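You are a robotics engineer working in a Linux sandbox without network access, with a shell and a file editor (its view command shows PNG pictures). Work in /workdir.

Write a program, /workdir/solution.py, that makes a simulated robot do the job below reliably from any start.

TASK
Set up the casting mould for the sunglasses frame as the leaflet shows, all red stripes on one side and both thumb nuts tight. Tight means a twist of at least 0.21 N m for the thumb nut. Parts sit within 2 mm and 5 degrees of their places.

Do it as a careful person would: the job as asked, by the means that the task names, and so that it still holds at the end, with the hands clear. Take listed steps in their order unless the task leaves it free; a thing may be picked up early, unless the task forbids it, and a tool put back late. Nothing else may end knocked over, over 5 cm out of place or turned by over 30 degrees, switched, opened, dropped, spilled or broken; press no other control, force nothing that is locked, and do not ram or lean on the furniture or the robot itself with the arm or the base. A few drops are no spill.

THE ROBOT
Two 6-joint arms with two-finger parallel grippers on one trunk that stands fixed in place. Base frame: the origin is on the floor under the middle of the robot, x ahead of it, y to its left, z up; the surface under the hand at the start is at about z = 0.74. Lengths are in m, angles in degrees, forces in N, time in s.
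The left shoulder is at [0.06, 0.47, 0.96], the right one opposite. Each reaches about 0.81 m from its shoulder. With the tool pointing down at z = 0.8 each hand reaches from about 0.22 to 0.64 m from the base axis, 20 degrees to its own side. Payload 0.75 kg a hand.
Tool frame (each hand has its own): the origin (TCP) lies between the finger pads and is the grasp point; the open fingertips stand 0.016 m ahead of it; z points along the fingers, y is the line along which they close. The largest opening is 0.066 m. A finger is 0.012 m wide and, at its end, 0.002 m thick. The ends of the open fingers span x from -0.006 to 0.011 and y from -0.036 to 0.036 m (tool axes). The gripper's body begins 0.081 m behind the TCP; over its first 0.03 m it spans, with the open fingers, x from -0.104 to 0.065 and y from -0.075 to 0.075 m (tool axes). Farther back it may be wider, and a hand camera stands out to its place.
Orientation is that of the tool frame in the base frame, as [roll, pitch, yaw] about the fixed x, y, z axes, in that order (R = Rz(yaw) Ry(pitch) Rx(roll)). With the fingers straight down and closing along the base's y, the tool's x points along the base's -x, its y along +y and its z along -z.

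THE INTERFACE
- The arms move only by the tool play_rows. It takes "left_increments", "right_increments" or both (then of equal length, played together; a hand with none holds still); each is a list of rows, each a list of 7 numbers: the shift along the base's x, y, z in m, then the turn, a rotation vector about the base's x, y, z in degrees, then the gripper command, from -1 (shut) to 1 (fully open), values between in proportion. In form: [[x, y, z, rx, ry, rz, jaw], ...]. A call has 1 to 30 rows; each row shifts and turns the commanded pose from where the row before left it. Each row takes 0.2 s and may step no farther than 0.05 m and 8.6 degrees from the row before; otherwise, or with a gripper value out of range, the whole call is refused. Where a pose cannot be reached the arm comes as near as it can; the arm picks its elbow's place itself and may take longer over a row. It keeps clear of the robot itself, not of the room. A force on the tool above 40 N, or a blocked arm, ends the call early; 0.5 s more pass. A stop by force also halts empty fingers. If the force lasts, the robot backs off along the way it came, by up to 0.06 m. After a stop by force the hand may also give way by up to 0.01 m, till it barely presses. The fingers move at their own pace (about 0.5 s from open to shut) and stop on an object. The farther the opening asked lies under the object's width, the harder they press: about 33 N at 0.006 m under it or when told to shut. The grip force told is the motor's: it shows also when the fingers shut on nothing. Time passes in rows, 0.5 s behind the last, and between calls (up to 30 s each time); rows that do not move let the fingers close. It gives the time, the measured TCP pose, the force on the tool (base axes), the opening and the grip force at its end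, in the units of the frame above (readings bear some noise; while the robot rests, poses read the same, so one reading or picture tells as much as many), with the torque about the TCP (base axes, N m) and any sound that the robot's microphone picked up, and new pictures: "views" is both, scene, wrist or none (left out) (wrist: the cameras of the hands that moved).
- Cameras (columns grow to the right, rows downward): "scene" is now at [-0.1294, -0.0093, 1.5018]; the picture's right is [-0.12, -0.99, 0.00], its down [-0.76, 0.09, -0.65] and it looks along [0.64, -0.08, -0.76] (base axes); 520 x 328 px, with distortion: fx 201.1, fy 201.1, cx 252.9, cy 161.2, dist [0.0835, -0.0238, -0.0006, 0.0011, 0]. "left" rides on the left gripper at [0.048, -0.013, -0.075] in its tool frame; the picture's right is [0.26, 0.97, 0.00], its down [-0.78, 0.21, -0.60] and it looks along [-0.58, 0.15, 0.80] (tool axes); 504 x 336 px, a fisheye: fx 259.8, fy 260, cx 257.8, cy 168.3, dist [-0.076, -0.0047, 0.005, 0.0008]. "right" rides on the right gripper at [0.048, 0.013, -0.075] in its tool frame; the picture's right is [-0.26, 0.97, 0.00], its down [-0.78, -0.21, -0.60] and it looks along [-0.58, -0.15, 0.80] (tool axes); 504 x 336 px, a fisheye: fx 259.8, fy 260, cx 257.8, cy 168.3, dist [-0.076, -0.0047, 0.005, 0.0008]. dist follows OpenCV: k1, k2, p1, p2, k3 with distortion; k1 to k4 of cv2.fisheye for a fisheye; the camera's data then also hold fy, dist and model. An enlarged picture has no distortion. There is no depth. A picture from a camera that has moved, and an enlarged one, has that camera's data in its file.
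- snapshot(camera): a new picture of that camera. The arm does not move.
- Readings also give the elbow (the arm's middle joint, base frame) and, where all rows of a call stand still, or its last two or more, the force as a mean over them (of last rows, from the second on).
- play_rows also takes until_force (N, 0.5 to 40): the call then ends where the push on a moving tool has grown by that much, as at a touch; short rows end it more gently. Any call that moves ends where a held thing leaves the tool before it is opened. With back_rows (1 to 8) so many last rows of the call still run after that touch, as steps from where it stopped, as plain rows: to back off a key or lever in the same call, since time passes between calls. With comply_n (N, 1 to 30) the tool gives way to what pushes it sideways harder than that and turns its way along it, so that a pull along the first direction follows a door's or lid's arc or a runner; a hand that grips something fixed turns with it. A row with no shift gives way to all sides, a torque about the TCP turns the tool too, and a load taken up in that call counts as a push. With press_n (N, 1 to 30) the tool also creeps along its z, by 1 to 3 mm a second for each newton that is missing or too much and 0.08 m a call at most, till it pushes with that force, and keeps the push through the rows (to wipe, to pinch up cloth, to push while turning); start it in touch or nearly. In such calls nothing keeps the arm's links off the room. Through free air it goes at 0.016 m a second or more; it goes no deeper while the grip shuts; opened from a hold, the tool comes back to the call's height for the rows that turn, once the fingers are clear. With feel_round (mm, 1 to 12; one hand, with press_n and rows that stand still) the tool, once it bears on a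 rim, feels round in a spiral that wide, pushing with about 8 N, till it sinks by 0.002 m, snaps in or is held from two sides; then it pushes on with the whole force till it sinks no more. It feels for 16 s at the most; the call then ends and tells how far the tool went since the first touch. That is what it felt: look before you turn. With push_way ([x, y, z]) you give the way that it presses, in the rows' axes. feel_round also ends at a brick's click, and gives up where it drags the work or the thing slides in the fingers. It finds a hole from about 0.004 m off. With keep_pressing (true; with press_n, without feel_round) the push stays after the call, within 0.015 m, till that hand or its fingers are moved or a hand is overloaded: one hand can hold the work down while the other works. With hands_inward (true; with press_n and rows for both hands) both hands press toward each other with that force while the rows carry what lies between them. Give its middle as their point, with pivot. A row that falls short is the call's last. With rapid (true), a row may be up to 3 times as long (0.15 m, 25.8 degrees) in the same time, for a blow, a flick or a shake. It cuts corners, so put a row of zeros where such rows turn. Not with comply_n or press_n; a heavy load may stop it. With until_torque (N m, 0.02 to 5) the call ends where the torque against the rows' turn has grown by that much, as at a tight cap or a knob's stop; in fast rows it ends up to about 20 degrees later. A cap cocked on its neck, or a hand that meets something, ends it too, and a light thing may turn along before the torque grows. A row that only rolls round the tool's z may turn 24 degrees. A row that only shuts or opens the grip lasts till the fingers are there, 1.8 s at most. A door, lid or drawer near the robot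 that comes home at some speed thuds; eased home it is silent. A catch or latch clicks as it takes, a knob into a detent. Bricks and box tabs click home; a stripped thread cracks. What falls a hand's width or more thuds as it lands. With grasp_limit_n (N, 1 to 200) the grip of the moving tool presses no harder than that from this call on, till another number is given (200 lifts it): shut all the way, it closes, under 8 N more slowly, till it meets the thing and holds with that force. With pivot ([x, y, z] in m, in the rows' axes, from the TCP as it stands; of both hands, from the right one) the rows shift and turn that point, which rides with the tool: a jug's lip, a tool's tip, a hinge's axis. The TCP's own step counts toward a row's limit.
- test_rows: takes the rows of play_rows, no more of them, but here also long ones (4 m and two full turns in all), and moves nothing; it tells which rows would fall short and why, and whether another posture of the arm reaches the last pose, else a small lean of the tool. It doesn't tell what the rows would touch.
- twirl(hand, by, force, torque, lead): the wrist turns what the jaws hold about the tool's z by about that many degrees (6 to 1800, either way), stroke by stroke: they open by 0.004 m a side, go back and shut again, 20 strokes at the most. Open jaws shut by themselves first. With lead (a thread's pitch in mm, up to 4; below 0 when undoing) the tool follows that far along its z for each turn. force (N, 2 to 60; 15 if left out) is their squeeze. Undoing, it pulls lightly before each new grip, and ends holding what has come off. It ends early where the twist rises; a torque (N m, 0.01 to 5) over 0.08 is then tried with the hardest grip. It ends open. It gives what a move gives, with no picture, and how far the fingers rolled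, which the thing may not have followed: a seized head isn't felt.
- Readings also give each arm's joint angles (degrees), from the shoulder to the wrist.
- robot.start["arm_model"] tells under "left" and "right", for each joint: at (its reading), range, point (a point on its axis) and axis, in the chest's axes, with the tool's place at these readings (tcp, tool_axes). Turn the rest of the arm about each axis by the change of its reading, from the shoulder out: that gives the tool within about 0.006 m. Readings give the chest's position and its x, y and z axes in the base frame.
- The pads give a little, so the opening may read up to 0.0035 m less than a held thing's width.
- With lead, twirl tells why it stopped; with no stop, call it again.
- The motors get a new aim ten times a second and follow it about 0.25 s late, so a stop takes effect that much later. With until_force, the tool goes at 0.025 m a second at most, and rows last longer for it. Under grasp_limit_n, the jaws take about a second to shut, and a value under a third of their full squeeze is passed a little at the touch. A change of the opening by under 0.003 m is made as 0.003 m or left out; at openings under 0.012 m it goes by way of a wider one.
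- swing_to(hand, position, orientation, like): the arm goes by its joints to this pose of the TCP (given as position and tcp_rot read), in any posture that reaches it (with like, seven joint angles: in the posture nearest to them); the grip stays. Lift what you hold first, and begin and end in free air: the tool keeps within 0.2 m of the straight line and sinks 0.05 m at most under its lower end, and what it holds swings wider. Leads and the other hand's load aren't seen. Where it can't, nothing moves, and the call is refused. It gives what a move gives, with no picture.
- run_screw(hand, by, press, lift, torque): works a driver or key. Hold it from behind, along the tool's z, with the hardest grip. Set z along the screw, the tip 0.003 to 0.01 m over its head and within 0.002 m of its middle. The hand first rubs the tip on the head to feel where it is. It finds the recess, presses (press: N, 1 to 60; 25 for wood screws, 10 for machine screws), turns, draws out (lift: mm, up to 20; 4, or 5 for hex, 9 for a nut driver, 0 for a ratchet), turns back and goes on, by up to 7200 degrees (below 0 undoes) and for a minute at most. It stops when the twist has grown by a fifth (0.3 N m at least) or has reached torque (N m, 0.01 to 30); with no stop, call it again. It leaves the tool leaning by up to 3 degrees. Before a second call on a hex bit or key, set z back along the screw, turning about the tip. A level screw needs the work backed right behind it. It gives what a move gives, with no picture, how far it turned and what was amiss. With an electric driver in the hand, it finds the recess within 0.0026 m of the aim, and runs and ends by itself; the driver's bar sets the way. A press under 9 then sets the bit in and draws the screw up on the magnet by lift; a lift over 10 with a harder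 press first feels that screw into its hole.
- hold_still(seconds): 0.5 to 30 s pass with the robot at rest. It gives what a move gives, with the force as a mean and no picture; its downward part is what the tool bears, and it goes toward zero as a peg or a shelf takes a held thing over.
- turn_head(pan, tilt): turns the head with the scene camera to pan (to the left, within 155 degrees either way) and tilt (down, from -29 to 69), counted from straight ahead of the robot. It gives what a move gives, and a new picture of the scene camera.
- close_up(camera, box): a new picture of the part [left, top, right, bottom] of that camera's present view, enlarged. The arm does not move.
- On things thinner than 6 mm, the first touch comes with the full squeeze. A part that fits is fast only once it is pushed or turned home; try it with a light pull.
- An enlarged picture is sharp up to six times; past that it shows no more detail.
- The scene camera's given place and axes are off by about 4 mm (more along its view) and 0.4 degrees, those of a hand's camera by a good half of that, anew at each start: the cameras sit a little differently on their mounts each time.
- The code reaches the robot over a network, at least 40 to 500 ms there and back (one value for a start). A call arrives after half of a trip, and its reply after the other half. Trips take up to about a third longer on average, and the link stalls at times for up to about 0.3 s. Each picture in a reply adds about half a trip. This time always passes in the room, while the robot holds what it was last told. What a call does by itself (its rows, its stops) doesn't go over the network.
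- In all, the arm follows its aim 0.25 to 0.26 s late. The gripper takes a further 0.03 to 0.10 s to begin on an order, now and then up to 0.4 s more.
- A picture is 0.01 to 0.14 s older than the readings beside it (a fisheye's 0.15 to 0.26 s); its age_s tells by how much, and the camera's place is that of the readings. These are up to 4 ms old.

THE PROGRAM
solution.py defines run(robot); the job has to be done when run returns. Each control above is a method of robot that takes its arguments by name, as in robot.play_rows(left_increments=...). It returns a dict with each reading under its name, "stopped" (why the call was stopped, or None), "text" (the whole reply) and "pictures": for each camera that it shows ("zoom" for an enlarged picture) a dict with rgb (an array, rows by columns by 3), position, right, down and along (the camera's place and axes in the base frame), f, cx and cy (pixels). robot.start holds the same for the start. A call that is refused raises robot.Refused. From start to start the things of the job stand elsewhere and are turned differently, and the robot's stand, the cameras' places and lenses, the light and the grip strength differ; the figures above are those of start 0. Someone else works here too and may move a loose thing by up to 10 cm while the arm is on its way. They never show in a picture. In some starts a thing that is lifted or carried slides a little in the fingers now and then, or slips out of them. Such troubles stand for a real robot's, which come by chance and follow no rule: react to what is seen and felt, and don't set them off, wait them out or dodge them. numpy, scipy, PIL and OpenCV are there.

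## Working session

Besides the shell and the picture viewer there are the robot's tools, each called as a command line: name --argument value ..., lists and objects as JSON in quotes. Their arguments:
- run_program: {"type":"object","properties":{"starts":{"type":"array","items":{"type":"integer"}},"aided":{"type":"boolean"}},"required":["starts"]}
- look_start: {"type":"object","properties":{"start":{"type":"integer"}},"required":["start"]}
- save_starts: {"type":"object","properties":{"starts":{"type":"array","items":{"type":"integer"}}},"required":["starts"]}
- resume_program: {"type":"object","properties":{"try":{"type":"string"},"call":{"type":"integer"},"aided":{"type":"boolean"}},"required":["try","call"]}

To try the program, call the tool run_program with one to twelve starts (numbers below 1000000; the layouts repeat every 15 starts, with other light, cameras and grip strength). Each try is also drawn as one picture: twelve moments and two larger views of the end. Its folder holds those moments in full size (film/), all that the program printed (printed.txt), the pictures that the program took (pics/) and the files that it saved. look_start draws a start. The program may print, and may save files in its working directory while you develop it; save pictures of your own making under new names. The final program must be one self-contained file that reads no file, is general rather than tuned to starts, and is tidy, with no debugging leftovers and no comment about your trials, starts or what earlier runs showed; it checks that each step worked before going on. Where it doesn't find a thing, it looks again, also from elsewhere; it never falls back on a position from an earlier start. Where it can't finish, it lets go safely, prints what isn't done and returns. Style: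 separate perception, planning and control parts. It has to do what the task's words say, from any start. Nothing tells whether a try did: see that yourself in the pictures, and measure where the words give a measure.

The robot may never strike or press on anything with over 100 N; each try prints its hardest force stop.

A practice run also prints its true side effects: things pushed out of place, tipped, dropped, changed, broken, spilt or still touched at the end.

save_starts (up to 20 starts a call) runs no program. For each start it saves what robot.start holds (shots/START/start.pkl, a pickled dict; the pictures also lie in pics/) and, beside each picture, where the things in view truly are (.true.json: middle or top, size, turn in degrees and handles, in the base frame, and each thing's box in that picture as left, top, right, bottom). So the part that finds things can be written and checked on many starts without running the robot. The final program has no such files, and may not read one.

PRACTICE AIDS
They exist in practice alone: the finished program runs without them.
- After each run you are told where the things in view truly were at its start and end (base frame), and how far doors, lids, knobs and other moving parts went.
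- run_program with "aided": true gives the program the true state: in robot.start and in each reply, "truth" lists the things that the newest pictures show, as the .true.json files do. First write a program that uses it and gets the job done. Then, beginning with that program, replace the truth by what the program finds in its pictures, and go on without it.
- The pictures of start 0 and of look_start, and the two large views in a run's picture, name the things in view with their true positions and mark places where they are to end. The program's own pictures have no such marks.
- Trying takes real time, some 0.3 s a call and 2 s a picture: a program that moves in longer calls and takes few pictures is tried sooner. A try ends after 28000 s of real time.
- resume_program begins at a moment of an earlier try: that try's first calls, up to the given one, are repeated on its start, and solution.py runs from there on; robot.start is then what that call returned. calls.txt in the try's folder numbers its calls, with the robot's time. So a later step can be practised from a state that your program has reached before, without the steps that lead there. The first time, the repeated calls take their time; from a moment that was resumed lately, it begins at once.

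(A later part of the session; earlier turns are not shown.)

```bash
cd /workdir; cat src/h_place.py src/g_control.py
```

```text
# ======================================================================================
# The job
# ======================================================================================

FLAT = np.r_[2 * MM, 2 * MM, 0.5 * MM, 0.3 * DEG, 0.3 * DEG, 1.5 * DEG]
SMALL_KINDS = [BLUE_CORE, YELLOW_CORE, FUNNEL, NOSE_CORE, NUT, INSERT, WASHER, RISER, CORE_PIN, GUIDE_PIN]


def ring(centre, radius, count):
    return [centre + rot_z(2 * np.pi * k / count) @ [0, radius, 0] for k in range(count)]


class Workplace:
    """The robot, what is known of the room, and the looks and free moves that find it out."""

    def __init__(self, robot):
        self.robot = robot
        self.models = {side: ArmModel(side, robot.start) for side in SIDES}
        self.hands = {side: Hand(robot, self.models[side]) for side in SIDES}
        self.calibration = Calibration(self.models)
        self.cameras = Cameras(robot, self.hands, self.calibration)
        self.chance = np.random.default_rng(1)
        self.table = self.bolster = self.load = None
        self.boards, self.uprights, self.loose, self.mould, self.tints = [], [], [], [], {}

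    def report(self, *what):
        pass

    def things(self, *without):
        return [thing for thing in self.boards + self.uprights + self.loose + self.mould if thing not in without]

    def obstacles(self, *without):
        return [thing.body for thing in self.things(*without)]

    def other(self, hand):
        return self.hands[SIDES[hand.side == SIDES[0]]]

    def other_arm(self, hand):
        other = self.other(hand)
        return arm_bodies(other.model, other.q, other.width)

    def passage(self, hand):
        load = [self.load] if self.load and self.load.hand is hand else []
        return Passage(hand.model, max(hand.jaw, hand.width), [(each.thing.solid, each.held) for each in load],
                       self.obstacles(*(each.thing for each in load)) + self.other_arm(hand))

    def travel(self, hand, pose, rest=0):
        passage = self.passage(hand)
        up, down = passage.rise(hand.pose), passage.rise(pose)
        if up:
            hand.glide(raised(hand.pose, up))
        hand.sweep(*passage.route(hand.q, hand.model.joints_for(raised(pose, down))), rest=0 if down else rest)
        if down:
            hand.glide(pose, rest=rest)

    def park(self, hand):
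        pose = frame(tool_axes(0, 0, 0), (0.25, 0.42 if hand.side == "left" else -0.46, 1.05))
        if np.abs(hand.error(pose, PINCH)).max() > 0.05:
            self.travel(hand, pose)

    def find_furniture(self):
        """Finds the bolster, the boards, the plates, the wall and the leaflet with the head's camera."""
        for tilt in (44, 36, 52):
            self.robot.turn_head(pan=0, tilt=tilt)
            self.table = TableMap(self.cameras.wide("scene"))
            bolsters = self.table.rectangles("grey", 14 * MM, (0.248, 0.09))
            boards = self.table.rectangles("wood", 12 * MM, (0.25, 0.25), 2)
            if bolsters and len(boards) == 2:
                break
        else:
            raise Trouble("the bolster plate and the two boards are not to be seen")
        self.bolster = Thing(bolster_shape(), bolsters[0], colours=["pale"])
        self.mould, self.loose, self.calibration.sightings = [self.bolster], [], []
        self.boards = [Thing(board_shape(), pose) for pose in sorted(boards, key=lambda pose: pose[1, 3])]
        self.uprights = self.table.uprights(self.bolster.pose, self.boards + self.mould)
        for kind in (CAVITY, COVER, BAR):
            for pose in self.table.rectangles(kind.colour, BLOCKS + kind.height, np.ptp(kind.solid.corners, axis=0)[:2]):
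                self.loose.append(Thing(kind.solid, raised(pose, BLOCKS), kind))
        pictures = []
        for thing in self.loose + self.mould + self.boards:
            pictures.append(self.cameras.close("scene", apply(thing.pose, thing.solid.corners)))
            lay_flat(pictures[-1:], thing, self.obstacles(thing), self.table.tint)
        return pictures[-3:]

    def look_round(self, hand, targets, distance=0.19):
        """Shows each target to the hand's camera from a side of its own."""
        for target in targets:
            pose = viewpoint(hand.model, target, distance + self.chance.uniform(0, 0.05), self.obstacles() + self.other_arm(hand), self.chance)
            if pose is not None:
                self.travel(hand, pose, rest=4)
                yield target

    def survey(self):
        """Finds the furniture, the errors of arms and cameras, and the parts."""
        for side in SIDES[::-1]:
            self.park(self.hands[side])
        wide = self.find_furniture()
        fixed, close = self.mould + self.boards, []
        for picture in wide:
            self.calibration.sight(picture, fixed, self.loose, 0.2 * DEG)
        middle, right, left = (thing.pose[:3, 3] + 15 * MM * UP for thing in fixed)
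        tours = {"left": [left + (0, -0.08, 0), left, left + (0.03, -0.06, 0), left + (-0.04, -0.1, 0)]
                 + [middle + (0, y, 0) for y in (0.1, 0.06, 0.02, 0.08)],
                 "right": [middle + (0, y, 0) for y in (-0.12, -0.04, 0.02, -0.08)] + ring(right, 0.15, 11) + ring(right, 0.05, 2)}
        for side, tour in tours.items():
            hand, mounts = self.hands[side], []
            for target in self.look_round(hand, tour):
                wide.append(self.cameras.wide(side))
                mounts.append(self.calibration.find_mount(wide[-1], hand.width))
                hand.model.seen_mount = frame(hand.model.given_mount[:3, :3], np.median(mounts, axis=0))
                self.calibration.sight(wide[-1], fixed, self.loose, (2.5 if len(mounts) < 4 else 1) * DEG)
                self.calibration.solve()
                if side == "right":
                    close.append(self.cameras.close(side, target, border=140))
            self.tints[side] = table_tint([picture for picture in wide if picture.camera == side], self.table)
            self.park(hand)
        self.calibration.sightings = []
        for picture in wide:
            self.calibration.sight(picture, fixed, self.loose, 0.2 * DEG)
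        self.calibration.solve()
        for plate in self.loose:
            views = [picture for picture in wide if picture.camera == "left"][:4]
            plate.pose = fit(views, [plate.body], plate.pose, FLAT * [5, 5, 1, 1, 1, 1], self.obstacles(plate)).motion @ plate.pose
        close = [self.cameras.picture(picture.camera, picture.data, OPEN) for picture in close]
        pegs = [(peg_shape(), self.boards[0].pose @ frame(rot_z(k * np.pi / 2))) for k in range(4)]
        self.boards.append(Thing(*max(pegs, key=lambda body: align(close, [body], body[1], FLAT / 3, (4, 2)).support)))
        self.pick_out(SMALL_KINDS, close + self.overviews(right), right)

    def overviews(self, centre):
        """Enlarged pictures of the table round a place, from the head."""
        self.tints["scene"] = self.table.tint
        return [self.cameras.close("scene", centre + [[0, 0, 0], [x, y, 0], [x, 0, 0], [0, y, 0]], 2)
                for x in (-0.2, 0.2) for y in (-0.2, 0.2)]

    def missing(self, kind):
        return sum(step[0] is kind for step in LEAFLET) - sum(thing.kind is kind for thing in self.loose + self.mould)

    def pick_out(self, kinds, pictures, centre):
        for kind in kinds:
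            if self.missing(kind):
                volume = Volume(pictures, self.tints, centre[:2] - 0.2, centre[:2] + 0.2, kind.colour, self.things())
                self.loose += pick_out(kind, self.missing(kind), volume, pictures, self.things(), self.chance)

    def search(self, kind, *likely):
        """Looks for a small part, first where it is likely to be and then all over the table."""
        x, y = self.bolster.pose[:2, 3]
        for place in [*likely, *((x + dx, y + dy) for dy in (0, -0.28, -0.45, 0.28) for dx in (-0.12, 0.08))]:
            if self.missing(kind):
                centre = np.r_[place[:2], TABLE + 15 * MM]
                hand = self.hands["left" if centre[1] > 0.03 else "right"]
                self.park(self.other(hand))
                hand.jaw = OPEN
                pictures = [self.cameras.close(hand.side, target, border=140)
                            for target in self.look_round(hand, [centre] + ring(centre, 0.07, 6))]
                self.pick_out([kind] + [other for other in SMALL_KINDS if other is not kind], pictures, centre)

    def search_plate(self, kind):
        """Looks for a plate from the head, and then from several sides with the nearer hand."""
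        for hand in self.hands.values():
            self.park(hand)
        table = TableMap(self.cameras.wide("scene"))
        for pose in table.rectangles(kind.colour, BOARD + kind.height, np.ptp(kind.solid.corners, axis=0)[:2], 3):
            plate = Thing(kind.solid, raised(pose, BOARD), kind)
            if self.missing(kind) and np.linalg.norm((plate.middle - self.bolster.middle)[:2]) > 0.06:
                pictures = [self.cameras.close("scene", apply(plate.pose, kind.solid.corners), 12)]
                lay_flat(pictures, plate, self.obstacles(), table.tint)
                hand = self.hands["left" if plate.middle[1] > -0.04 else "right"]
                pictures += [self.cameras.wide(hand.side) for _ in self.look_round(hand, ring(plate.middle, 0.04, 3))]
                match = fit(pictures[::-1], [plate.body], plate.pose, np.repeat([7 * MM, 3 * DEG], 3), self.obstacles())
                plate.pose = match.motion @ plate.pose
                self.loose += [plate] * bool(match.support > 0.55)

    def search_mould(self):
        """Finds the mould again from the head, after it has been pushed or moved."""
        for hand in self.hands.values():
            self.park(hand)
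        table, options = TableMap(self.cameras.wide("scene")), []
        for pose in [self.bolster.pose] + table.rectangles("grey", 14 * MM, (0.248, 0.09), 2):
            pose = pose @ frame(rot_z(np.pi * (pose[:3, 0] @ self.bolster.pose[:3, 0] < 0)))
            motion, picture = pose @ inverse(self.bolster.pose), self.cameras.close("scene", apply(pose, self.bolster.solid.corners), 12)
            match = fit([picture], [(thing.solid, motion @ thing.pose) for thing in self.mould], pose,
                        np.r_[10 * MM, 10 * MM, 0.3 * MM, 0.05 * DEG, 0.05 * DEG, 4 * DEG], self.obstacles(*self.mould))
            options.append((match.support, match.motion @ motion))
        self.move_mould(max(options, key=lambda option: option[0])[1], self.bolster.middle)

    def move_mould(self, motion, point):
        """Notes that the mould has slid on the table as this motion carries the point; gives that slide."""
        slide = flat_frame(*apply(motion, point)[:2], point[2], yaw_of(motion)) @ frame(None, -point)
        for thing in self.mould:
            thing.pose = slide @ thing.pose
        return slide


# ======================================================================================
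# Control
# ======================================================================================

class Hand:
    """Moves one arm to true poses, making up for the sag and friction of its joints.

    A joint sticks until its aim leads it by a certain play, which grows with the load that it bears.
    """

    SAG = np.array([0, 0.18, 0.1, 0.3, 0.3, 0]) * DEG
    PLAY = np.array([0.12, 0.55, 0.36, 0.1, 0.11, 0.15]) * DEG
    PLAY_BY_LOAD = np.array([0, 0.065, 0, 0, 0, 0]) * DEG
    IDLE_LEAD = np.array([0.7, 0.75, 0, 0.7, 0.7, 0.7])

    def __init__(self, robot, model):
        self.robot, self.model, self.side = robot, model, model.side
        self.jaw = OPEN
        self.read(robot.start)
        self.command = raised(model.forward(self.q), 7 * MM)

    @property
    def pose(self):
        return self.model.true_pose(self.q)

    def read(self, reply):
        axes = Rotation.from_euler("xyz", reply[self.side + "_tcp_rot"], degrees=True).as_matrix()
        self.q = self.model.backward(frame(axes, reply[self.side + "_position"]))
        self.width = reply[self.side + "_width"]
        self.force = np.array(reply[self.side + "_contact_force"])
        self.torque = np.array(reply[self.side + "_ft_torque"])

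    def band(self, q):
        """The aim at which the joints rest here without friction, and their play to either side of it."""
        load = self.model.load(q)
        return q - self.SAG * load, self.PLAY + self.PLAY_BY_LOAD * np.abs(load)

    def play(self, commands, rest=0, **options):
        """Runs through commanded poses, a row each, and tells why it was stopped, if it was."""
        rows, jaw = [], 2 * self.jaw / OPEN - 1
        for command in commands:
            shift = command[:3, 3] - self.command[:3, 3]
            turn = rotation_vector(command[:3, :3] @ self.command[:3, :3].T) / DEG
            parts = int(max(np.linalg.norm(shift) / 0.049, np.linalg.norm(turn) / 8.5)) + 1
            rows += [[*(shift / parts), *(turn / parts), jaw]] * parts
            self.command = command
        rows += [[0.0] * 6 + [jaw]] * rest
        for first in range(0, len(rows), 30):
            reply = self.robot.play_rows(**{self.side + "_increments": rows[first:first + 30]}, **options)
            self.read(reply)
            if reply["stopped"] or "out of reach" in reply["text"]:
                self.command = self.model.forward(self.q)
                if not (reply["stopped"] and "until_torque" in options):
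                    raise Trouble("the %s arm was stopped: %s" % (self.side, reply["stopped"] or "out of reach"))
                return reply["stopped"]
        return None

    def follow(self, path, rest=0, free=True, **options):
        """Runs through joint angles, a row each. Where a joint turns back, its play is taken up first."""
        start = last = self.q
        middle, play = self.band(last)
        lead = (self.model.backward(self.command) - middle) / play
        gentle = np.abs(np.diff([start, *path], axis=0)).max() < 2 * DEG
        travels, aims = np.ptp([start, *path], axis=0) > 0.03 * DEG, []
        idle = self.IDLE_LEAD + np.eye(6)[ELBOW] * (0 if free else 9)
        for q in path:
            wanted = np.where(travels & (np.abs(q - last) > 0.002 * DEG), np.sign(q - last), np.clip(lead, -idle, idle))
            if gentle and (np.abs(wanted - lead) * play).max() > 0.5 * DEG:
                aims += [middle + play * (lead + (wanted - lead) * share) for share in (0.55, 0.9)]
            last, lead = q, wanted
            middle, play = self.band(q)
            aims.append(middle + play * lead)
        stopped = self.play([self.model.forward(aim) for aim in aims], rest, **options)
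        if free and not stopped:
            self.learn(aims[-1], lead, self.q - start)
        return stopped

    def learn(self, aim, lead, moved):
        """Corrects the belief about the commanded pose by where the joints came to rest in free air."""
        middle, play = self.band(self.q)
        slid = (moved * lead >= 0) & (np.abs(moved) > np.where(np.abs(lead) == 1, 0.04, 0.12) * DEG)
        aim = np.where(slid, (aim + middle + play * np.sign(moved)) / 2, np.clip(aim, middle - play, middle + play))
        self.command = self.model.forward(aim)

    def sweep(self, *goals, rest=0):
        """Goes by the joints through these joint angles."""
        path = [self.q]
        for goal in goals:
            ends = [self.model.forward(q)[:3, 3] for q in (path[-1], goal)]
            count = int(max(np.abs(goal - path[-1]).max() / (7 * DEG), np.linalg.norm(ends[1] - ends[0]) / 0.035)) + 2
            shares = np.linspace(0, 1, count + 1)[1:]
            path += list(path[-1] + np.outer((shares + (1 - np.cos(np.pi * shares)) / 2) / 2, goal - path[-1]))
        return self.follow(path[1:], rest)

    def glide(self, goal, step=5 * MM, rest=0, free=True):
        """Goes on a straight line to a true pose."""
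        return self.follow(self.model.joints_for(np.array(between(self.pose, goal, step))), rest, free)

    def error(self, goal, point):
        """How far a point that rides with the tool is from where it should be, and how far the tool is turned."""
        return np.r_[apply(self.pose, point) - apply(goal, point), rotation_vector(self.pose[:3, :3] @ goal[:3, :3].T)]

    def poised(self, goal, point, offset):
        """A pose off the goal from which the elbow need not move to get there."""
        return self.model.true_pose(self.model.posture(shifted(goal, offset), point, self.model.joints_for(goal), [ELBOW]))

    def nudge(self, goal, point, rest=1, free=True):
        """A short, slow move with the elbow still. The shoulder does not turn back for a small error of height.

        Where something holds the point up, the wrist would push it outward; so it aims inward when it may touch.
        """
        error, arm = self.error(goal, point), apply(goal, point) - self.model.shoulder
        if not free:
            goal = shifted(goal, 0.4 * max(error[2], 0) * arm[2] * arm * [1, 1, 0] / (arm[:2] @ arm[:2]))
        target = self.model.posture(goal, point, self.q, [ELBOW, SHOULDER][:1 + (-3 * MM < error[2] < 0.8 * MM)])
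        count = int(np.linalg.norm(error[:3]) / (1.5 * MM)) + 1
        return self.follow(np.linspace(self.q, target, count + 1)[1:], rest, free)

    def settle(self, goal, point, tolerance, free=True):
        """Nudges until the point is over its goal."""
        for _ in range(6):
            self.nudge(goal, point, free=free)
            error = self.error(goal, point)
            if np.hypot(*error[:2]) < tolerance and error[2] < 1.5 * MM:
                break

    def bear(self, goals, point, force):
        """Pushes down with this force while the light joints lead the point through the goals, and stops pushing."""
        points, axes, tool = self.model.chain(self.q)
        push = -force * self.SAG * np.cross(axes, apply(tool, point) - points)[:, 2]
        before, last, aims = self.model.backward(self.command), self.q, []
        for goal in goals:
            q = self.model.posture(goal, point, self.q, [ELBOW, SHOULDER])
            middle, play = self.band(q)
            aim = middle + play * (np.clip((q - last) / (0.03 * DEG), -1, 1) + np.eye(6)[SHOULDER])
            last, aim[ELBOW] = q, before[ELBOW]
            aims.append(aim + push)
        count = int(force / 4) + 3
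        aims = [*np.linspace(before, aims[0], count)[1:-1], *aims, aims[-1], *np.linspace(aims[-1], aims[-1] - push, count)[:-1]]
        self.play([self.model.forward(aim) for aim in [*aims, aim]])

    def ease(self):
        """Stops pushing."""
        middle, play = self.band(self.q)
        self.play([self.model.forward(np.clip(self.model.backward(self.command), middle - 0.8 * play, middle + 0.8 * play))], 1)

    def set_jaw(self, width, rest=1, **options):
        self.jaw = float(np.clip(width, 0, OPEN))
        return self.play([], rest, **options)
```

```bash
cd /workdir; cat src/f_plan.py; cat exp/common.py exp/a.py
```

```text
# ======================================================================================
# Planning
# ======================================================================================

def clearance(bodies, obstacles, limit):
    """The least distance between the bodies and the obstacles or the table, up to the limit."""
    if obstacles:
        middles = np.array([apply(pose, solid.middle) for solid, pose in obstacles])
        radii = np.array([solid.radius for solid, _ in obstacles])
    for solid, pose in bodies:
        corners = apply(pose, solid.corners)
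        limit = min(limit, corners[:, 2].min() - TABLE)
        near = np.linalg.norm(middles - apply(pose, solid.middle), axis=1) - radii - solid.radius < limit if obstacles else ()
        for (other, place), close in zip(obstacles, near):
            if close and limit > 0:
                there = apply(inverse(place), corners)
                apart = np.maximum(there.min(0) - other.boxes[:, 1], other.boxes[:, 0] - there.max(0)).max(1).min()
                if apart < limit:
                    limit = other.distance(there, limit)
                    limit = solid.distance(apply(inverse(pose) @ place, other.cloud), limit)
    return limit


def arm_bodies(model, q, width):
    points, _, tool = model.true_chain(q)
    along = unit(points[2] - points[3])
    across = unit(np.cross(UP, along))
    return hand_bodies(tool, width, PALM) + [(FOREARM, frame(np.c_[across, np.cross(along, across), along], points[3])),
                                             (UPPER_ARM, frame(rot_z(q[0]) @ rot_y(q[1]), model.shoulder))]


class Grip:
    """The tool's pose in a part's frame, the point that pinches, and the line along which the part is so wide."""

    def __init__(self, pose, point, line, width, cost=0.0):
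        self.pose, self.point, self.line, self.width, self.cost = pose, point, line, width, cost

    def squeezed(self, held, flat=True):
        """The part's pose in the tool's frame, once the fingers have centred it and, as a rule, laid it flat against them."""
        place = apply(held, apply(self.pose, self.point))
        turn = rotation(np.cross(held[:3, :3] @ self.line, [0, 1, 0]) * flat)
        return frame(turn, place * [1, 0, 1]) @ frame(None, -place) @ held

    def opening(self, spare):
        return np.clip(self.width + 2 * spare, 12.5 * MM, OPEN)


@functools.cache
def grips_of(kind):
    """Each pinch, pitched all round the line along which the fingers close, with their middle or a corner."""
    grips = []
    pitches = np.r_[-180:-60:10, -60:61:5, 70:180:10] * DEG
    for (rank, (place, bearing, width)), pitch, roll, swapped, along in itertools.product(
            enumerate(kind.pinches), pitches, kind.rolls, (0, 1)[:1 + (len(kind.turns) == 1)], (0, -2.5, 2.5)[:3 - 2 * kind.large]):
        square = rot_z(bearing * DEG - np.pi / 2 + np.pi * swapped)
        axes = square @ rot_x(roll * DEG) @ rot_y(np.pi + pitch)
        point = PINCH + [along * MM, 0, 0]
        grips.append(Grip(frame(axes, np.array(place) * MM - axes @ point), point, square[:, 1], width * MM,
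                          0.08 * rank + 0.1 * abs(along) + 0.06 * abs(roll) + 0.2 * np.sin(pitch) ** 2))
    return grips


def strain(model, poses):
    """How awkward tool poses are for an arm; without end where it can't take them."""
    q = model.joints_for(poses)
    leeway = model.leeway(q)
    cost = (np.maximum(1 - leeway / (np.array([10, 10, 25, 40, 20, 25]) * DEG), 0) ** 2).sum(-1) + (q[..., 3] / 2) ** 2
    grazing = np.maximum(0.9 + poses[..., 2, :3] @ unit(PINCH - model.given_mount[:3, 3]), 0)
    cost += 0.6 * (1 + poses[..., 2, 2]) + 3 * poses[..., 2, 1] ** 2 + 2 * grazing ** 2
    return np.where(leeway.min(-1) > 0, cost, np.inf)


def way_in(tool):
    """The steepest way up between the fingers."""
    return unit(UP - tool[2, 1] * tool[:3, 1])


class Station:
    """Every way in which either hand can hold a part at one place, each with its cost. Room is checked on demand.

    The hand comes from `lift` above the place, and need not go lower than `slip` above it.
    """

    def __init__(self, models, kind, grips, pose, obstacles, lift=40 * MM, slip=0.0, spare=3 * MM):
        self.models, self.grips, self.poses, self.obstacles = models, grips, pose @ kind.alike, obstacles
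        self.lift, self.slip, self.spare, self.checked = lift, slip, spare, set()
        holds = np.array([grip.pose for grip in grips])
        upward = np.einsum("ai,gij->gaj", self.poses[:, 2], holds)
        usable = (upward[..., 2] < -0.45) & (np.abs(upward[..., 1]) < 0.55)
        usable[usable] = (upward[usable] @ np.c_[PALM.corners, np.ones(len(PALM.corners))].T).min(1) > TABLE + 2 * MM
        grip, turn = np.nonzero(usable)
        tools = self.poses[turn] @ holds[grip]
        self.costs = np.full((len(models), *usable.shape), np.inf, np.float32)
        for costs, model in zip(self.costs, models):
            costs[usable] = 0.7 * strain(model, tools) + 0.3 * strain(model, raised(tools, lift))

    def is_sound(self, arm, grip):
        """Whether the cheapest hold with this arm and grip is known to have room; if not, it is looked into."""
        index = arm, grip, self.costs[arm, grip].argmin()
        if index in self.checked:
            return True
        model, tool, room = self.models[arm], self.poses[index[2]] @ self.grips[grip].pose, 3 * MM
        for height in (self.slip, 0.2 * self.lift, 0.5 * self.lift, self.lift):
            if room > 0:
                q = model.joints_for(shifted(tool, height * way_in(tool)))
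                room = clearance(arm_bodies(model, q, self.grips[grip].opening(self.spare)), self.obstacles, room)
        self.costs[index] += np.inf if room < 0.3 * MM else 0.8 * (1 - room / (3 * MM)) ** 2
        self.checked.add(index)
        return False

    def pose_for(self, arm, grip):
        return self.poses[self.costs[arm, grip].argmin()]


class InHand(Station):
    """A part that one hand already holds, by the first of the grips."""

    def __init__(self, arm, grips):
        self.poses, self.costs = np.eye(4)[None], np.full((2, len(grips), 1), np.inf, np.float32)
        self.costs[arm, 0] = 0

    def is_sound(self, arm, grip):
        return True


class Move:
    """A part's way from one place to the next in one grip."""

    def __init__(self, side, grip, start, end, final, cost):
        self.side, self.grip, self.start, self.end, self.final, self.cost = side, grip, start, end, final, cost


def cheapest_path(costs):
    """The cheapest way from the first stop to the second, with its cost."""
    total, before = dijkstra(np.where(np.isfinite(costs), costs, 0), indices=0, return_predecessors=True)
    path = [1]
    while np.isfinite(total[1]) and path[0] != 0:
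        path.insert(0, before[path[0]])
    return path, total[1]


def first_move(stations, grips):
    """The first move on the cheapest way from the first station to the second, by way of the others."""
    extra = np.tile([grip.cost + 0.6 for grip in grips], 2).astype(np.float32)
    holds = np.array([station.costs.min(2).ravel() for station in stations])
    legs = np.array([(holds + (hold + extra)).min(1) for hold in holds])
    while True:
        path, cost = cheapest_path(legs)
        if not np.isfinite(cost):
            return None
        choices = [divmod((holds[a] + holds[b] + extra).argmin(), len(grips)) for a, b in zip(path, path[1:])]
        doubtful = next((stop for leg, choice in enumerate(choices) for stop in path[leg:leg + 2]
                         if not stations[stop].is_sound(*choice)), None)
        if doubtful is None:
            arm, grip = choices[0]
            return Move(SIDES[arm], grips[grip], *(stations[stop].pose_for(arm, grip) for stop in path[:2]), len(path) == 2, cost)
        holds[doubtful] = stations[doubtful].costs.min(2).ravel()
        legs[doubtful] = legs[:, doubtful] = (holds + (holds[doubtful] + extra)).min(1)


def open_spots(table, things, radius):
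    """Places on the table with room to set a part down and take it anew, for both hands and for each."""
    taken = np.zeros(table.CELLS, bool)
    for thing in things:
        taken |= table.covered_by(apply(thing.pose, thing.solid.corners))
    room, rim = (ndimage.distance_transform_edt(free) * table.CELL for free in (~taken, table.top))
    room = np.minimum(room, rim + 25 * MM) * (rim > radius + 25 * MM)
    merits = [np.minimum(room - radius, 0.055) - 0.2 * np.linalg.norm((table.places - near) * [0.5, 1], axis=-1)
              for near in ((0.3, -0.02), (0.35, -0.14), (0.35, 0.1))]
    return [table.places.reshape(-1, 2)[merit.argmax()] for merit in merits]


def plan_move(models, thing, grips, start, seat, obstacles, spots):
    """The next move on a part's way to its seat, or without a seat to an open spot."""
    kind = thing.kind

    def stop_at(spot, rest, yaw):
        station = Station(models, kind, grips, flat_frame(*spot, TABLE, yaw) @ rest, obstacles)
        station.costs += 0.15 + 0.6 * (seat is None and rest[2, 2] < 0.99)
        return station

    def stops():
        if kind.large:
            return [Station(models, kind, grips, thing.pose if thing.home is None else thing.home, obstacles)]
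        return [stop_at(spot, rest, yaw) for spot in spots() for rest in kind.rests
                for yaw in np.arange(0, 360, 360 if kind.round and abs(rest[2, 2]) > 0.99 else 20) * DEG]

    if seat is None:
        moves = [first_move([start, stop], grips) for stop in stops()]
        return min(filter(None, moves), key=lambda move: move.cost, default=None)
    ends = [start, Station(models, kind, grips, seat, obstacles, kind.entry + 20 * MM, kind.slip, 2.5 * MM)]
    move = first_move(ends, grips)
    return move if move and move.cost < 3 else first_move(ends + stops(), grips)


def turning_stroke(models, nut, obstacles):
    """The arm, and the tool's poses in the nut's frame, for the longest clockwise turn of a nut on its stud."""
    step, options = 7.5 * DEG, []
    upright = -np.arctan2(PINCH[0], PINCH[2] + ArmModel.HAND)
    for model, lean in itertools.product(models, upright + np.array([0, 10, -10, 17, -17, 25, -25, 33, -33]) * DEG):
        axes = [rot_z(-step * k) @ rot_y(np.pi + lean) for k in range(96)]
        holds = np.array([frame(each, UP * 2.5 * MM - each @ PINCH) for each in axes])
        q = model.joints_for(nut @ holds)
        free = (model.leeway(q) > np.array([3, 2, 9, 60, 12, 5]) * DEG).all(1) & (np.abs(q - np.roll(q, 1, 0)).max(1) < 4 * step)
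        for k in np.flatnonzero(free[:48]):
            free[k::48] = clearance(arm_bodies(model, q[k], 40 * MM), obstacles, 2 * MM) >= 2 * MM
        for run in ndimage.find_objects(ndimage.label(free)[0]):
            options.append((len(holds[run][:44]) * (1 - abs(lean) / (50 * DEG)), model.side, holds[run][:44]))
    merit, *stroke = max(options, key=lambda option: option[0], default=[0])
    if merit < 2:
        raise Trouble("no hand can turn the thumb nut")
    return stroke


class Passage:
    """Finds free ways for an arm and for what it carries."""

    ROOM = 18 * MM

    def __init__(self, model, width, carried, obstacles):
        self.model, self.width, self.carried, self.obstacles = model, width, carried, obstacles

    def room(self, q, limit=ROOM):
        bodies = [(solid, self.model.true_pose(q) @ held) for solid, held in self.carried]
        return clearance(arm_bodies(self.model, q, self.width) + bodies, self.obstacles, limit)

    def rise(self, pose):
        """How far the tool has to rise from here to be in the open."""
        best, most = 0.0, -np.inf
        for height in np.arange(0, 0.111, 0.01):
            q = self.model.joints_for(raised(pose, height))
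            room = self.room(q)
            if self.model.leeway(q)[2] > -8 * DEG and room > most + 1 * MM:
                best, most = height, room
            if most >= self.ROOM - 1 * MM:
                break
        return best

    def route(self, start, goal, wanted=ROOM):
        """Joint angles to pass through, with the wanted room where that can be had."""
        ends = [(self.model.forward(q)[:3, 3], 0.8 * self.room(q)) for q in (start, goal)]

        def is_free(q):
            place = self.model.forward(q)[:3, 3]
            needed = min(wanted, *(room + 8 * wanted * np.linalg.norm(place - end) for end, room in ends))
            return needed <= 0 or self.room(q, needed) >= needed

        backs = np.array([(-3, 1, 2), (-7, 3, 4), (-13, 6, 7), (-20, 12, 8), (-30, 22, 8), (-40, 40, 0)]) * DEG
        stops = np.array([start, goal] + [q + [0, shoulder, elbow, 0, wrist, 0] for shoulder, elbow, wrist in backs
                                          for q in (start, goal, (start + goal) / 2)])
        stops[2:] = np.clip(stops[2:], self.model.LOW, self.model.HIGH)
        lengths = np.abs(stops[:, None] - stops) @ [0.7, 0.7, 0.4, 0.25, 0.25, 0.15]
        costs, known = lengths + 0.05, set()
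        while True:
            path, cost = cheapest_path(costs)
            if not np.isfinite(cost):
                if wanted > 5 * MM:
                    return self.route(start, goal, wanted / 2)
                raise Trouble("there is no free way for the %s arm" % self.model.side)
            leg = next((leg for leg in zip(path, path[1:]) if leg not in known), None)
            if leg is None:
                return stops[path[1:]]
            known.add(leg)
            if not all(map(is_free, np.linspace(*stops[list(leg[::-1])], int(lengths[leg] / 0.02) + 3))):
                costs[leg] = np.inf


def viewpoint(model, target, distance, obstacles, chance):
    """A random safe pose of the tool from which its camera has the target in clear view."""
    heading = np.arctan2(*(target - model.shoulder)[1::-1])
    ray = np.array([-0.36, 0.1 if model.side == "left" else -0.1, 0.93])
    for more in np.linspace(0, 0.1, 500):
        turn, lean, spin = chance.uniform([-50, -20, -100], [50, 40, 100]) * DEG
        axes = tool_axes(heading + turn, lean, spin)
        pose = frame(axes, target - axes @ (model.mount[:3, 3] + ray * (distance + more)))
        q = model.joints_for(pose)
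        bodies = arm_bodies(model, q, OPEN)
        if (model.leeway(q).min() > 6 * DEG and abs(q[3]) < 100 * DEG and clearance(bodies, obstacles, 0.04) >= 0.04
                and clearance(bodies, [], 0.1) >= 0.1):
            return pose
    return None
import sys,pickle,json,os; sys.path.insert(0,'/workdir/dev')
from rec import guarded
import harness
def run(robot): guarded(robot,lambda r:body(harness.start(r,globals()),r))
def body(J,r):
    try:
        if not J.bolster: J.prepare()
        J.assemble()
    except Trouble as t: r.note('FAILED',t)
    J.attempt(J.clear_hands,times=3)
    r.note('DONE' if not J.steps_left() else 'NOT DONE %s'%[LEAFLET.index(s) for s in J.steps_left()])
```

```bash
cd /workdir; cat src/c_parts.py; cat dev/ed.py; cat dev/ov.sh dev/nl.sh; cat dev/st.py
```

```text
class Kind:
    """A sort of part: its shape, the turns that leave it alike, and where the fingertips may pinch it.

    A pinch is a point in the part, the bearing of the line along which the fingers close, and the width there.
    `entry` is how far the part travels from the mouth of its place to its seat, and `slip` how much of that
    it may go by itself. `lies` holds the other ways in which it rests: tipped by an angle towards a bearing.
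    """

    def __init__(self, name, colour, solid, pinches, entry, slip, folds=1, flips=False, lies=(), rolls=(0,), cap=99):
        self.name, self.colour, self.solid, self.pinches, self.rolls = name, colour, solid.finish(), pinches, rolls
        self.entry, self.slip, self.round, self.large = entry * MM, slip * MM, folds > 2, solid.radius > 0.05
        rests = [rot_y(tilt * DEG) @ rot_z(-bearing * DEG) for tilt, bearing in ((0, 0), *lies)]
        self.rests = np.array([frame(axes, -(axes @ solid.middle) * [1, 1, 0] - UP * (solid.corners @ axes[2]).min()) for axes in rests])
        self.height, self.cap = solid.corners[:, 2].max(), cap * MM
        self.turns = np.array([frame(rot_z(2 * np.pi * k / folds)) for k in range(folds)])
        self.alike = np.r_[self.turns, frame(rot_y(np.pi), UP * self.height) @ self.turns] if flips else self.turns

    def probes(self):
        """Points within the part, and points a little outside it."""
        low, high = self.solid.corners.min(0) - 4 * MM, self.solid.corners.max(0) + 4 * MM
        points = np.random.default_rng(0).uniform(low, high, (6000, 3))
        depth = np.min([(points @ planes[:, :3].T + planes[:, 3]).max(1) for planes in self.solid.planes], axis=0)
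        shows = points[:, 2] > self.height - self.cap
        return points[shows & (depth < 0)][:60], points[shows & (depth > 1.5 * MM) & (depth < 4 * MM)][:60]


class Thing:
    """A body in the room.

    A part knows where it was first picked up, its step of the leaflet once it is in the mould, whether that is done,
    how often it was found sitting badly and, for a nut, whether it has met its seat.
    """

    home, step, done, faults, snug = None, None, False, 0, False

    def __init__(self, solid, pose, kind=None, colours=()):
        self.solid, self.pose, self.kind = solid, pose, kind
        self.colours = [kind.colour] + ["pale"] * (kind.colour == "grey") if kind else colours

    @property
    def body(self):
        return self.solid, self.pose

    @property
    def middle(self):
        return apply(self.pose, self.solid.middle)


ROUND = 24
STUD, STUD_TOP = 97, 70
BOARD, BLOCKS = 12 * MM, 19 * MM
THREAD, TIGHT = 7.5 * MM, 0.21
LENS = np.array([(24, 17), (23.4, 18.4), (22.1, 19), (-23.5, 19), (-24.8, 18.4), (-25.4, 17), (-25.3, 9.8), (-24, 1.3),
                 (-18.8, -12.9), (-16.1, -15.5), (-9.8, -18.3), (-6.1, -19), (6, -19), (9.4, -18.5), (16.4, -15.8),
                 (18.9, -13.2), (20.2, -10.4), (23.6, 1.9), (24, 5.1)])
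NOSE = rounded([(4.5, 10), (-4.5, 10), (-9, -10), (9, -10)], 2)


def mirrored(outline, side):
    return (outline * [side, 1])[::side]


def pin_shape(radius, height, chamfer):
    return Solid(0.7).prism(circle(radius), 0, height, chamfer, chamfer)


def lens_kind(colour, side):
    solid = Solid(1).prism(mirrored(LENS, side), 0, 22, 1.2, 1.2).hole(circle(4.5), 22, 1.2, True)
    pinches = [((0, 0, 14), 90, 38), ((0, 0, 16.5), 90, 38), ((-0.7 * side, 10, 14), 0, 49.4)]
    return Kind(colour + " lens core", colour, solid, pinches, 16, 1.5, lies=[(90, 90), (180, 0)])


def plate_shape(height, chamfer, level, gap, rim):
    """What the cavity plate and the cover share: the stripe, the holes for studs and pins, the places of the cores."""
    solid = Solid(1.2).prism(box(224, 60, 5), 0, height, top=chamfer)
    for side in (-1, 1):
        solid.hole(circle(4.65, STUD * side), height, chamfer).hole(circle(3.35, 82 * side, -20 * side), height, chamfer)
        solid.hole(mirrored(grown(LENS, gap) + [35, 0], side), level, rim)
        solid.hole(box(6 + 2 * gap, 10 + 2 * gap, 0, 68 * side, 11), level, rim)
    solid.hole(grown(NOSE, gap) + [0, -9], level, rim)
    return solid.mark(np.insert(box(60, 5.2, 0, 30, height / 2), 1, -30, axis=1))


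def cavity_shape():
    solid = plate_shape(14, 0.4, 9, 0.35, 0)
    return solid.hole(circle(4.45, -35), 4).hole(circle(4.45, 35), 4)


def cover_shape():
    solid = plate_shape(12, 0.6, 12, 0.75, 0.6).hole(circle(4.35, 0, 18), 12, 0.6)
    return solid.hole(circle(3.45, -68, -17), 12, 0.6).hole(circle(3.45, 68, -17), 12, 0.6)


def bar_shape():
    solid = Solid(1.2).prism(box(220, 18, 3), 0, 8, top=0.6)
    return solid.hole(circle(4.65, -STUD), 8, 0.6).hole(circle(4.65, STUD), 8, 0.6)


def bolster_shape():
    solid = Solid(1.2).prism(box(248, 90, 6), 0, 14, top=0.5)
    for side in (-1, 1):
        solid.turned([(3.95, 14), (3.95, STUD_TOP - 1.8), (3, STUD_TOP)], STUD * side, stands=True)
        solid.hole(circle(4.15, 35 * side), 14, 0.5)
    return solid.mark(np.c_[box(60, 6, 0, 30, -38), np.full(4, 14)]).finish()


def board_shape():
    return Solid(3).prism(box(250, 250), 0, 12).finish()


def peg_shape():
    """What stands up from the board of the small parts."""
    solid = Solid(0.8).turned([(3.3, 12), (3.3, 22)], 22, -28, True).turned([(3.3, 12), (3.3, 22)], 22, -89.5, True)
    return solid.prism(box(17, 17, 0, 22, 36), 12, 18.5).prism(box(17, 17, 0, 22, 92), 12, 18.5).finish()


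def on_axis(width, *heights):
    return [((0, 0, z), 0, width) for z in heights]


ON_SIDE, ON_HEAD = (90, 0), (180, 0)
CORE_PIN = Kind("core pin", "pale", pin_shape(4, 28, 1.2), on_axis(8, 19, 22), 8, 1, ROUND, True, [ON_SIDE], cap=3)
GUIDE_PIN = Kind("guide pin", "black", pin_shape(3, 22, 1), on_axis(6, 15, 17.5), 10, 1, ROUND, True, [ON_SIDE])
BLUE_CORE, YELLOW_CORE = lens_kind("blue", -1), lens_kind("yellow", 1)
INSERT = Kind("hinge insert", "yellow", Solid(0.7).prism(box(6, 10), 0, 22, 1, 1),
              [((0, 0, z), bearing, width) for z in (15, 17.5) for bearing, width in ((0, 6), (90, 10))],
              5, 1.5, 2, True, [ON_SIDE, (90, 90)])
NOSE_CORE = Kind("nose core", "orange", Solid(0.8).prism(NOSE, 0, 22, 1.2, 1.2),
                 [pinch for z in (15, 17.5) for pinch in (((0, 0, z), 90, 20), ((0, -3, z), 0, 15))],
                 10, 1.5, 1, True, [(90, -90), (90, 12.7)])
CAVITY = Kind("cavity plate", "grey", cavity_shape(), [((0, 0, z), 90, 60) for z in (4.5, 6, 8)], 56, 2)
COVER = Kind("cover plate", "teal", cover_shape(), [((0, 0, z), 90, 60) for z in (4, 5.5, 7)], 42, 2)
BAR = Kind("clamp bar", "black", bar_shape(), [((0, 0, z), 90, 18) for z in (3, 4.5)], 30, 8, rolls=(0, -10, 10, -19, 19, -26, 26))
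WASHER = Kind("washer", "pale", Solid(0.7).prism(circle(10), 0, 5, 0.3, 0.3).hole(circle(4.35), 5, 1, True), on_axis(20, 1.3, 2.3),
              22, 4, ROUND, True)
NUT = Kind("thumb nut", "yellow", Solid(0.8).prism(circle(8.5), 0, 5).prism(circle(13.85), 5, 15).hole(circle(4.35), 15, 0, True),
           on_axis(28, 8, 10), 8, 0, ROUND, lies=[ON_SIDE, ON_HEAD])
FUNNEL = Kind("funnel", "red", Solid(1).prism(circle(4), 0, 7, bottom=0.8).prism(circle(6.9), 7, 18)
              .turned([(6.9, 18), (16.9, 33.6), (16.9, 45)]).hole(circle(13.9), 45), on_axis(34, 37, 39.5),
              7, 0, ROUND, lies=[(70, 0), ON_HEAD])
RISER = Kind("riser", "pale", Solid(0.8).prism(circle(3.1), 0, 7, bottom=0.6).prism(circle(6), 7, 45).hole(circle(2.95), 45),
             on_axis(12, 27, 35, 40), 7, 0, ROUND, lies=[ON_SIDE, ON_HEAD])
STUD_FOOT = Kind("stud", "pale", pin_shape(4, 20, 1), on_axis(8, 7, 10), 0, 0, ROUND)

# The leaflet: each part's kind and its place on the bolster, with x to the right and y to the back.
LEAFLET = [(CORE_PIN, 35, 0, 6), (CORE_PIN, -35, 0, 6), (CAVITY, 0, 0, 14), (BLUE_CORE, -35, 0, 18), (YELLOW_CORE, 35, 0, 18),
           (INSERT, -68, 11, 18), (INSERT, 68, 11, 18), (NOSE_CORE, 0, -9, 18), (GUIDE_PIN, -82, 20, 18), (GUIDE_PIN, 82, -20, 18),
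           (COVER, 0, 0, 28), (BAR, 0, 0, 40), (WASHER, -STUD, 0, 48), (WASHER, STUD, 0, 48), (NUT, -STUD, 0, 53), (NUT, STUD, 0, 53),
           (FUNNEL, 0, 18, 33), (RISER, -68, -17, 33), (RISER, 68, -17, 33)]


def finger_ring(back, front, inner, outer, z):
    return box(front - back, outer - inner, 0, (front + back) / 2, (inner + outer) / 2), z


FINGERTIP = Solid(0.8).loft([finger_ring(-20.2, 19.3, 5.4, 24.6, -36), finger_ring(-0.9, 9.2, 0, 1.4, 16)]).finish()
FINGER = (Solid(3).loft([finger_ring(-20.2, 19.3, 5.4, 24.6, -36), finger_ring(-0.9, 9.2, 0, 1.4, 16)])
          .loft([finger_ring(-22, 22, 7, 28, -78), finger_ring(-30, 30, 6.8, 29, -54), finger_ring(-25, 28, 6, 28, -42),
                 finger_ring(-20.2, 19.3, 5.4, 24.6, -36)]).finish())
RAIL = Solid(5).prism(box(50, 154, 0, -5), -102, -78).finish()
PALM = (Solid(5).prism(box(58, 162, 0, -5), -106, -74).prism(box(70, 62, 0, -6), -220, -106)
        .plate([(20, -84), (45, -74), (57, -70), (68, -81), (60, -96), (20, -96)], -25, 25)
        .plate([(-104, -93), (-120, -117), (-75, -142), (-40, -140), (-40, -117)], -28, 28).finish())
FOREARM = Solid(10).prism(box(90, 90), -20, 330).finish()
UPPER_ARM = Solid(10).prism(box(90, 100), 100, 340).finish()
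PINCH = np.array([4, 0, 15.5]) * MM


def hand_bodies(tool, width, palm=RAIL, finger=FINGER):
    """The fingers and the body behind them."""
    fingers = [(finger, tool @ frame(np.diag([1, side, 1]), (0, side * width / 2, 0))) for side in (1, -1)]
    return fingers + [(palm, tool)] * bool(palm)


# Colours as redness, blueness and brightness counted from the table's, each with how far it may stray.
COLOURS = {"table": ((0, 0, -0.2), (0.03, 0.04, 0.35)), "wood": ((0.28, -0.21, 0.1), (0.07, 0.1, 0.5)),
           "grey": ((0.13, 0.1, 0.2), (0.045, 0.07, 0.4)), "teal": ((-0.65, -0.05, -0.2), (0.25, 0.15, 0.6)),
           "black": ((0.1, 0.05, -1.7), (0.25, 0.25, 0.45)), "red": ((1.25, -0.3, -0.6), (0.25, 0.25, 1)),
           "blue": ((-0.3, 0.57, -0.3), (0.2, 0.15, 1)), "orange": ((0.7, -0.72, -0.2), (0.1, 0.25, 0.7)),
           "yellow": ((0.32, -1.25, -0.4), (0.13, 0.36, 1)), "pale": ((0.17, 0.02, 0.1), (0.05, 0.065, 0.7))}


def likeness(tints, colour):
    """From 0 to 1. Where the picture is burnt out, a colour looks less red than it is."""
    middle, spread = np.float32(COLOURS[colour])
    off, burnt = tints[..., :3] - middle, tints[..., 3]
    off[..., 0] += np.clip(-off[..., 0], 0, 0.15 * burnt)
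    off[..., 1] -= np.clip(off[..., 1], 0, 0.3 * burnt * max(-middle[1], 0))
    return (1 - burnt * (colour == "table")) / (1 + (off ** 2 @ spread ** -2) ** 2 / 9)
def sub(f,a,b):
    f='/workdir/src/'+f;s=open(f).read(); assert s.count(a)==1,(f,a,s.count(a)); open(f,'w').write(s.replace(a,b))
def cut(f,a,b,new=''):
    f='/workdir/src/'+f;s=open(f).read(); assert s.count(a)==1,(f,a,s.count(a)); i=s.index(a); j=s.index(b,i) if b else len(s); open(f,'w').write(s[:i]+new+s[j:])
def calls(run,start):
    import pickle
    f=open('/workdir/runs/%03d_start%d/log.pk'%(run,start),'rb');L=[]
    try:
        while 1:L.append(pickle.load(f))
    except EOFError:return L
#!/bin/bash
# ov.sh RUN : overview of troubles
for d in /workdir/runs/$(printf %03d $1)_start*; do echo "== $(basename $d) $(grep -E '\] +step ' $d/notes.txt | tail -1 | cut -c1-60) $(tail -1 $d/notes.txt|cut -c1-40)"; grep -E "${2:-TROUBLE|FAIL|STOPPED|SOUND|aside|DONE}" $d/notes.txt | sed -E 's/^\[([0-9]+)\|[0-9|]+\] */\1 /; s/ +/ /g' | cut -c1-${W:-150}; done
#!/bin/bash
# nl.sh run start from to [pattern to drop]
awk -v a=$3 -v b=$4 'match($0,/^\[[0-9]+/){n=substr($0,2,RLENGTH-1)+0} n>=a&&n<=b' /workdir/runs/$(printf %03d $1)_start$2/notes.txt | grep -Ev "${5:-nudge|STATE| hold | take [a-z ]+ sup|  seat |  mould }" | sed -E 's/^\[([0-9]+)\|[0-9|]+\] */\1 /; s/ +/ /g; s/\[ /[/g; s/ \]/]/g' | cut -c1-${W:-170}
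import sys,glob,numpy as np,types,cv2
sys.path.insert(0,'/workdir/dev')
np.set_printoptions(precision=2,suppress=True,linewidth=200)
G={'__name__':'lib'};exec(compile(open('/workdir/dev/lib.py').read(),'/workdir/dev/lib.py','exec'),G)
import harness
class R:
    class Refused(Exception): pass
def state(run,start,n=None):
    fs=sorted(glob.glob(f'/workdir/runs/{run:03d}_start{start}/state_*.pk'))
    f=fs[-1] if n is None else [x for x in fs if int(x[-7:-3])<=n][-1]
    return harness.loader(G,R(),f)
globals().update({k:v for k,v in G.items() if not k.startswith('__')})
class Done(BaseException): pass
def replay(run,start,n,until):
    """Job from the state at call n whose robot gives the logged replies up to call `until`"""
    from ed import calls
    L=calls(run,start)
    class Rp(R):
        k=n
        def __getattr__(s,name):
            def f(**kw):
                s.k+=1
                if s.k>until: raise Done()
                c=L[s.k];assert c['name']==name,(s.k,name,c['name']);r=dict(c['r'])
                if r.get('pictures'): r['pictures']={k:{**p,'rgb':cv2.imdecode(p['rgb'],1)} for k,p in r['pictures'].items()}
                return r
            return f
    return harness.loader(G,Rp(),f'/workdir/runs/{run:03d}_start{start}/state_{n:04d}.pk')
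```

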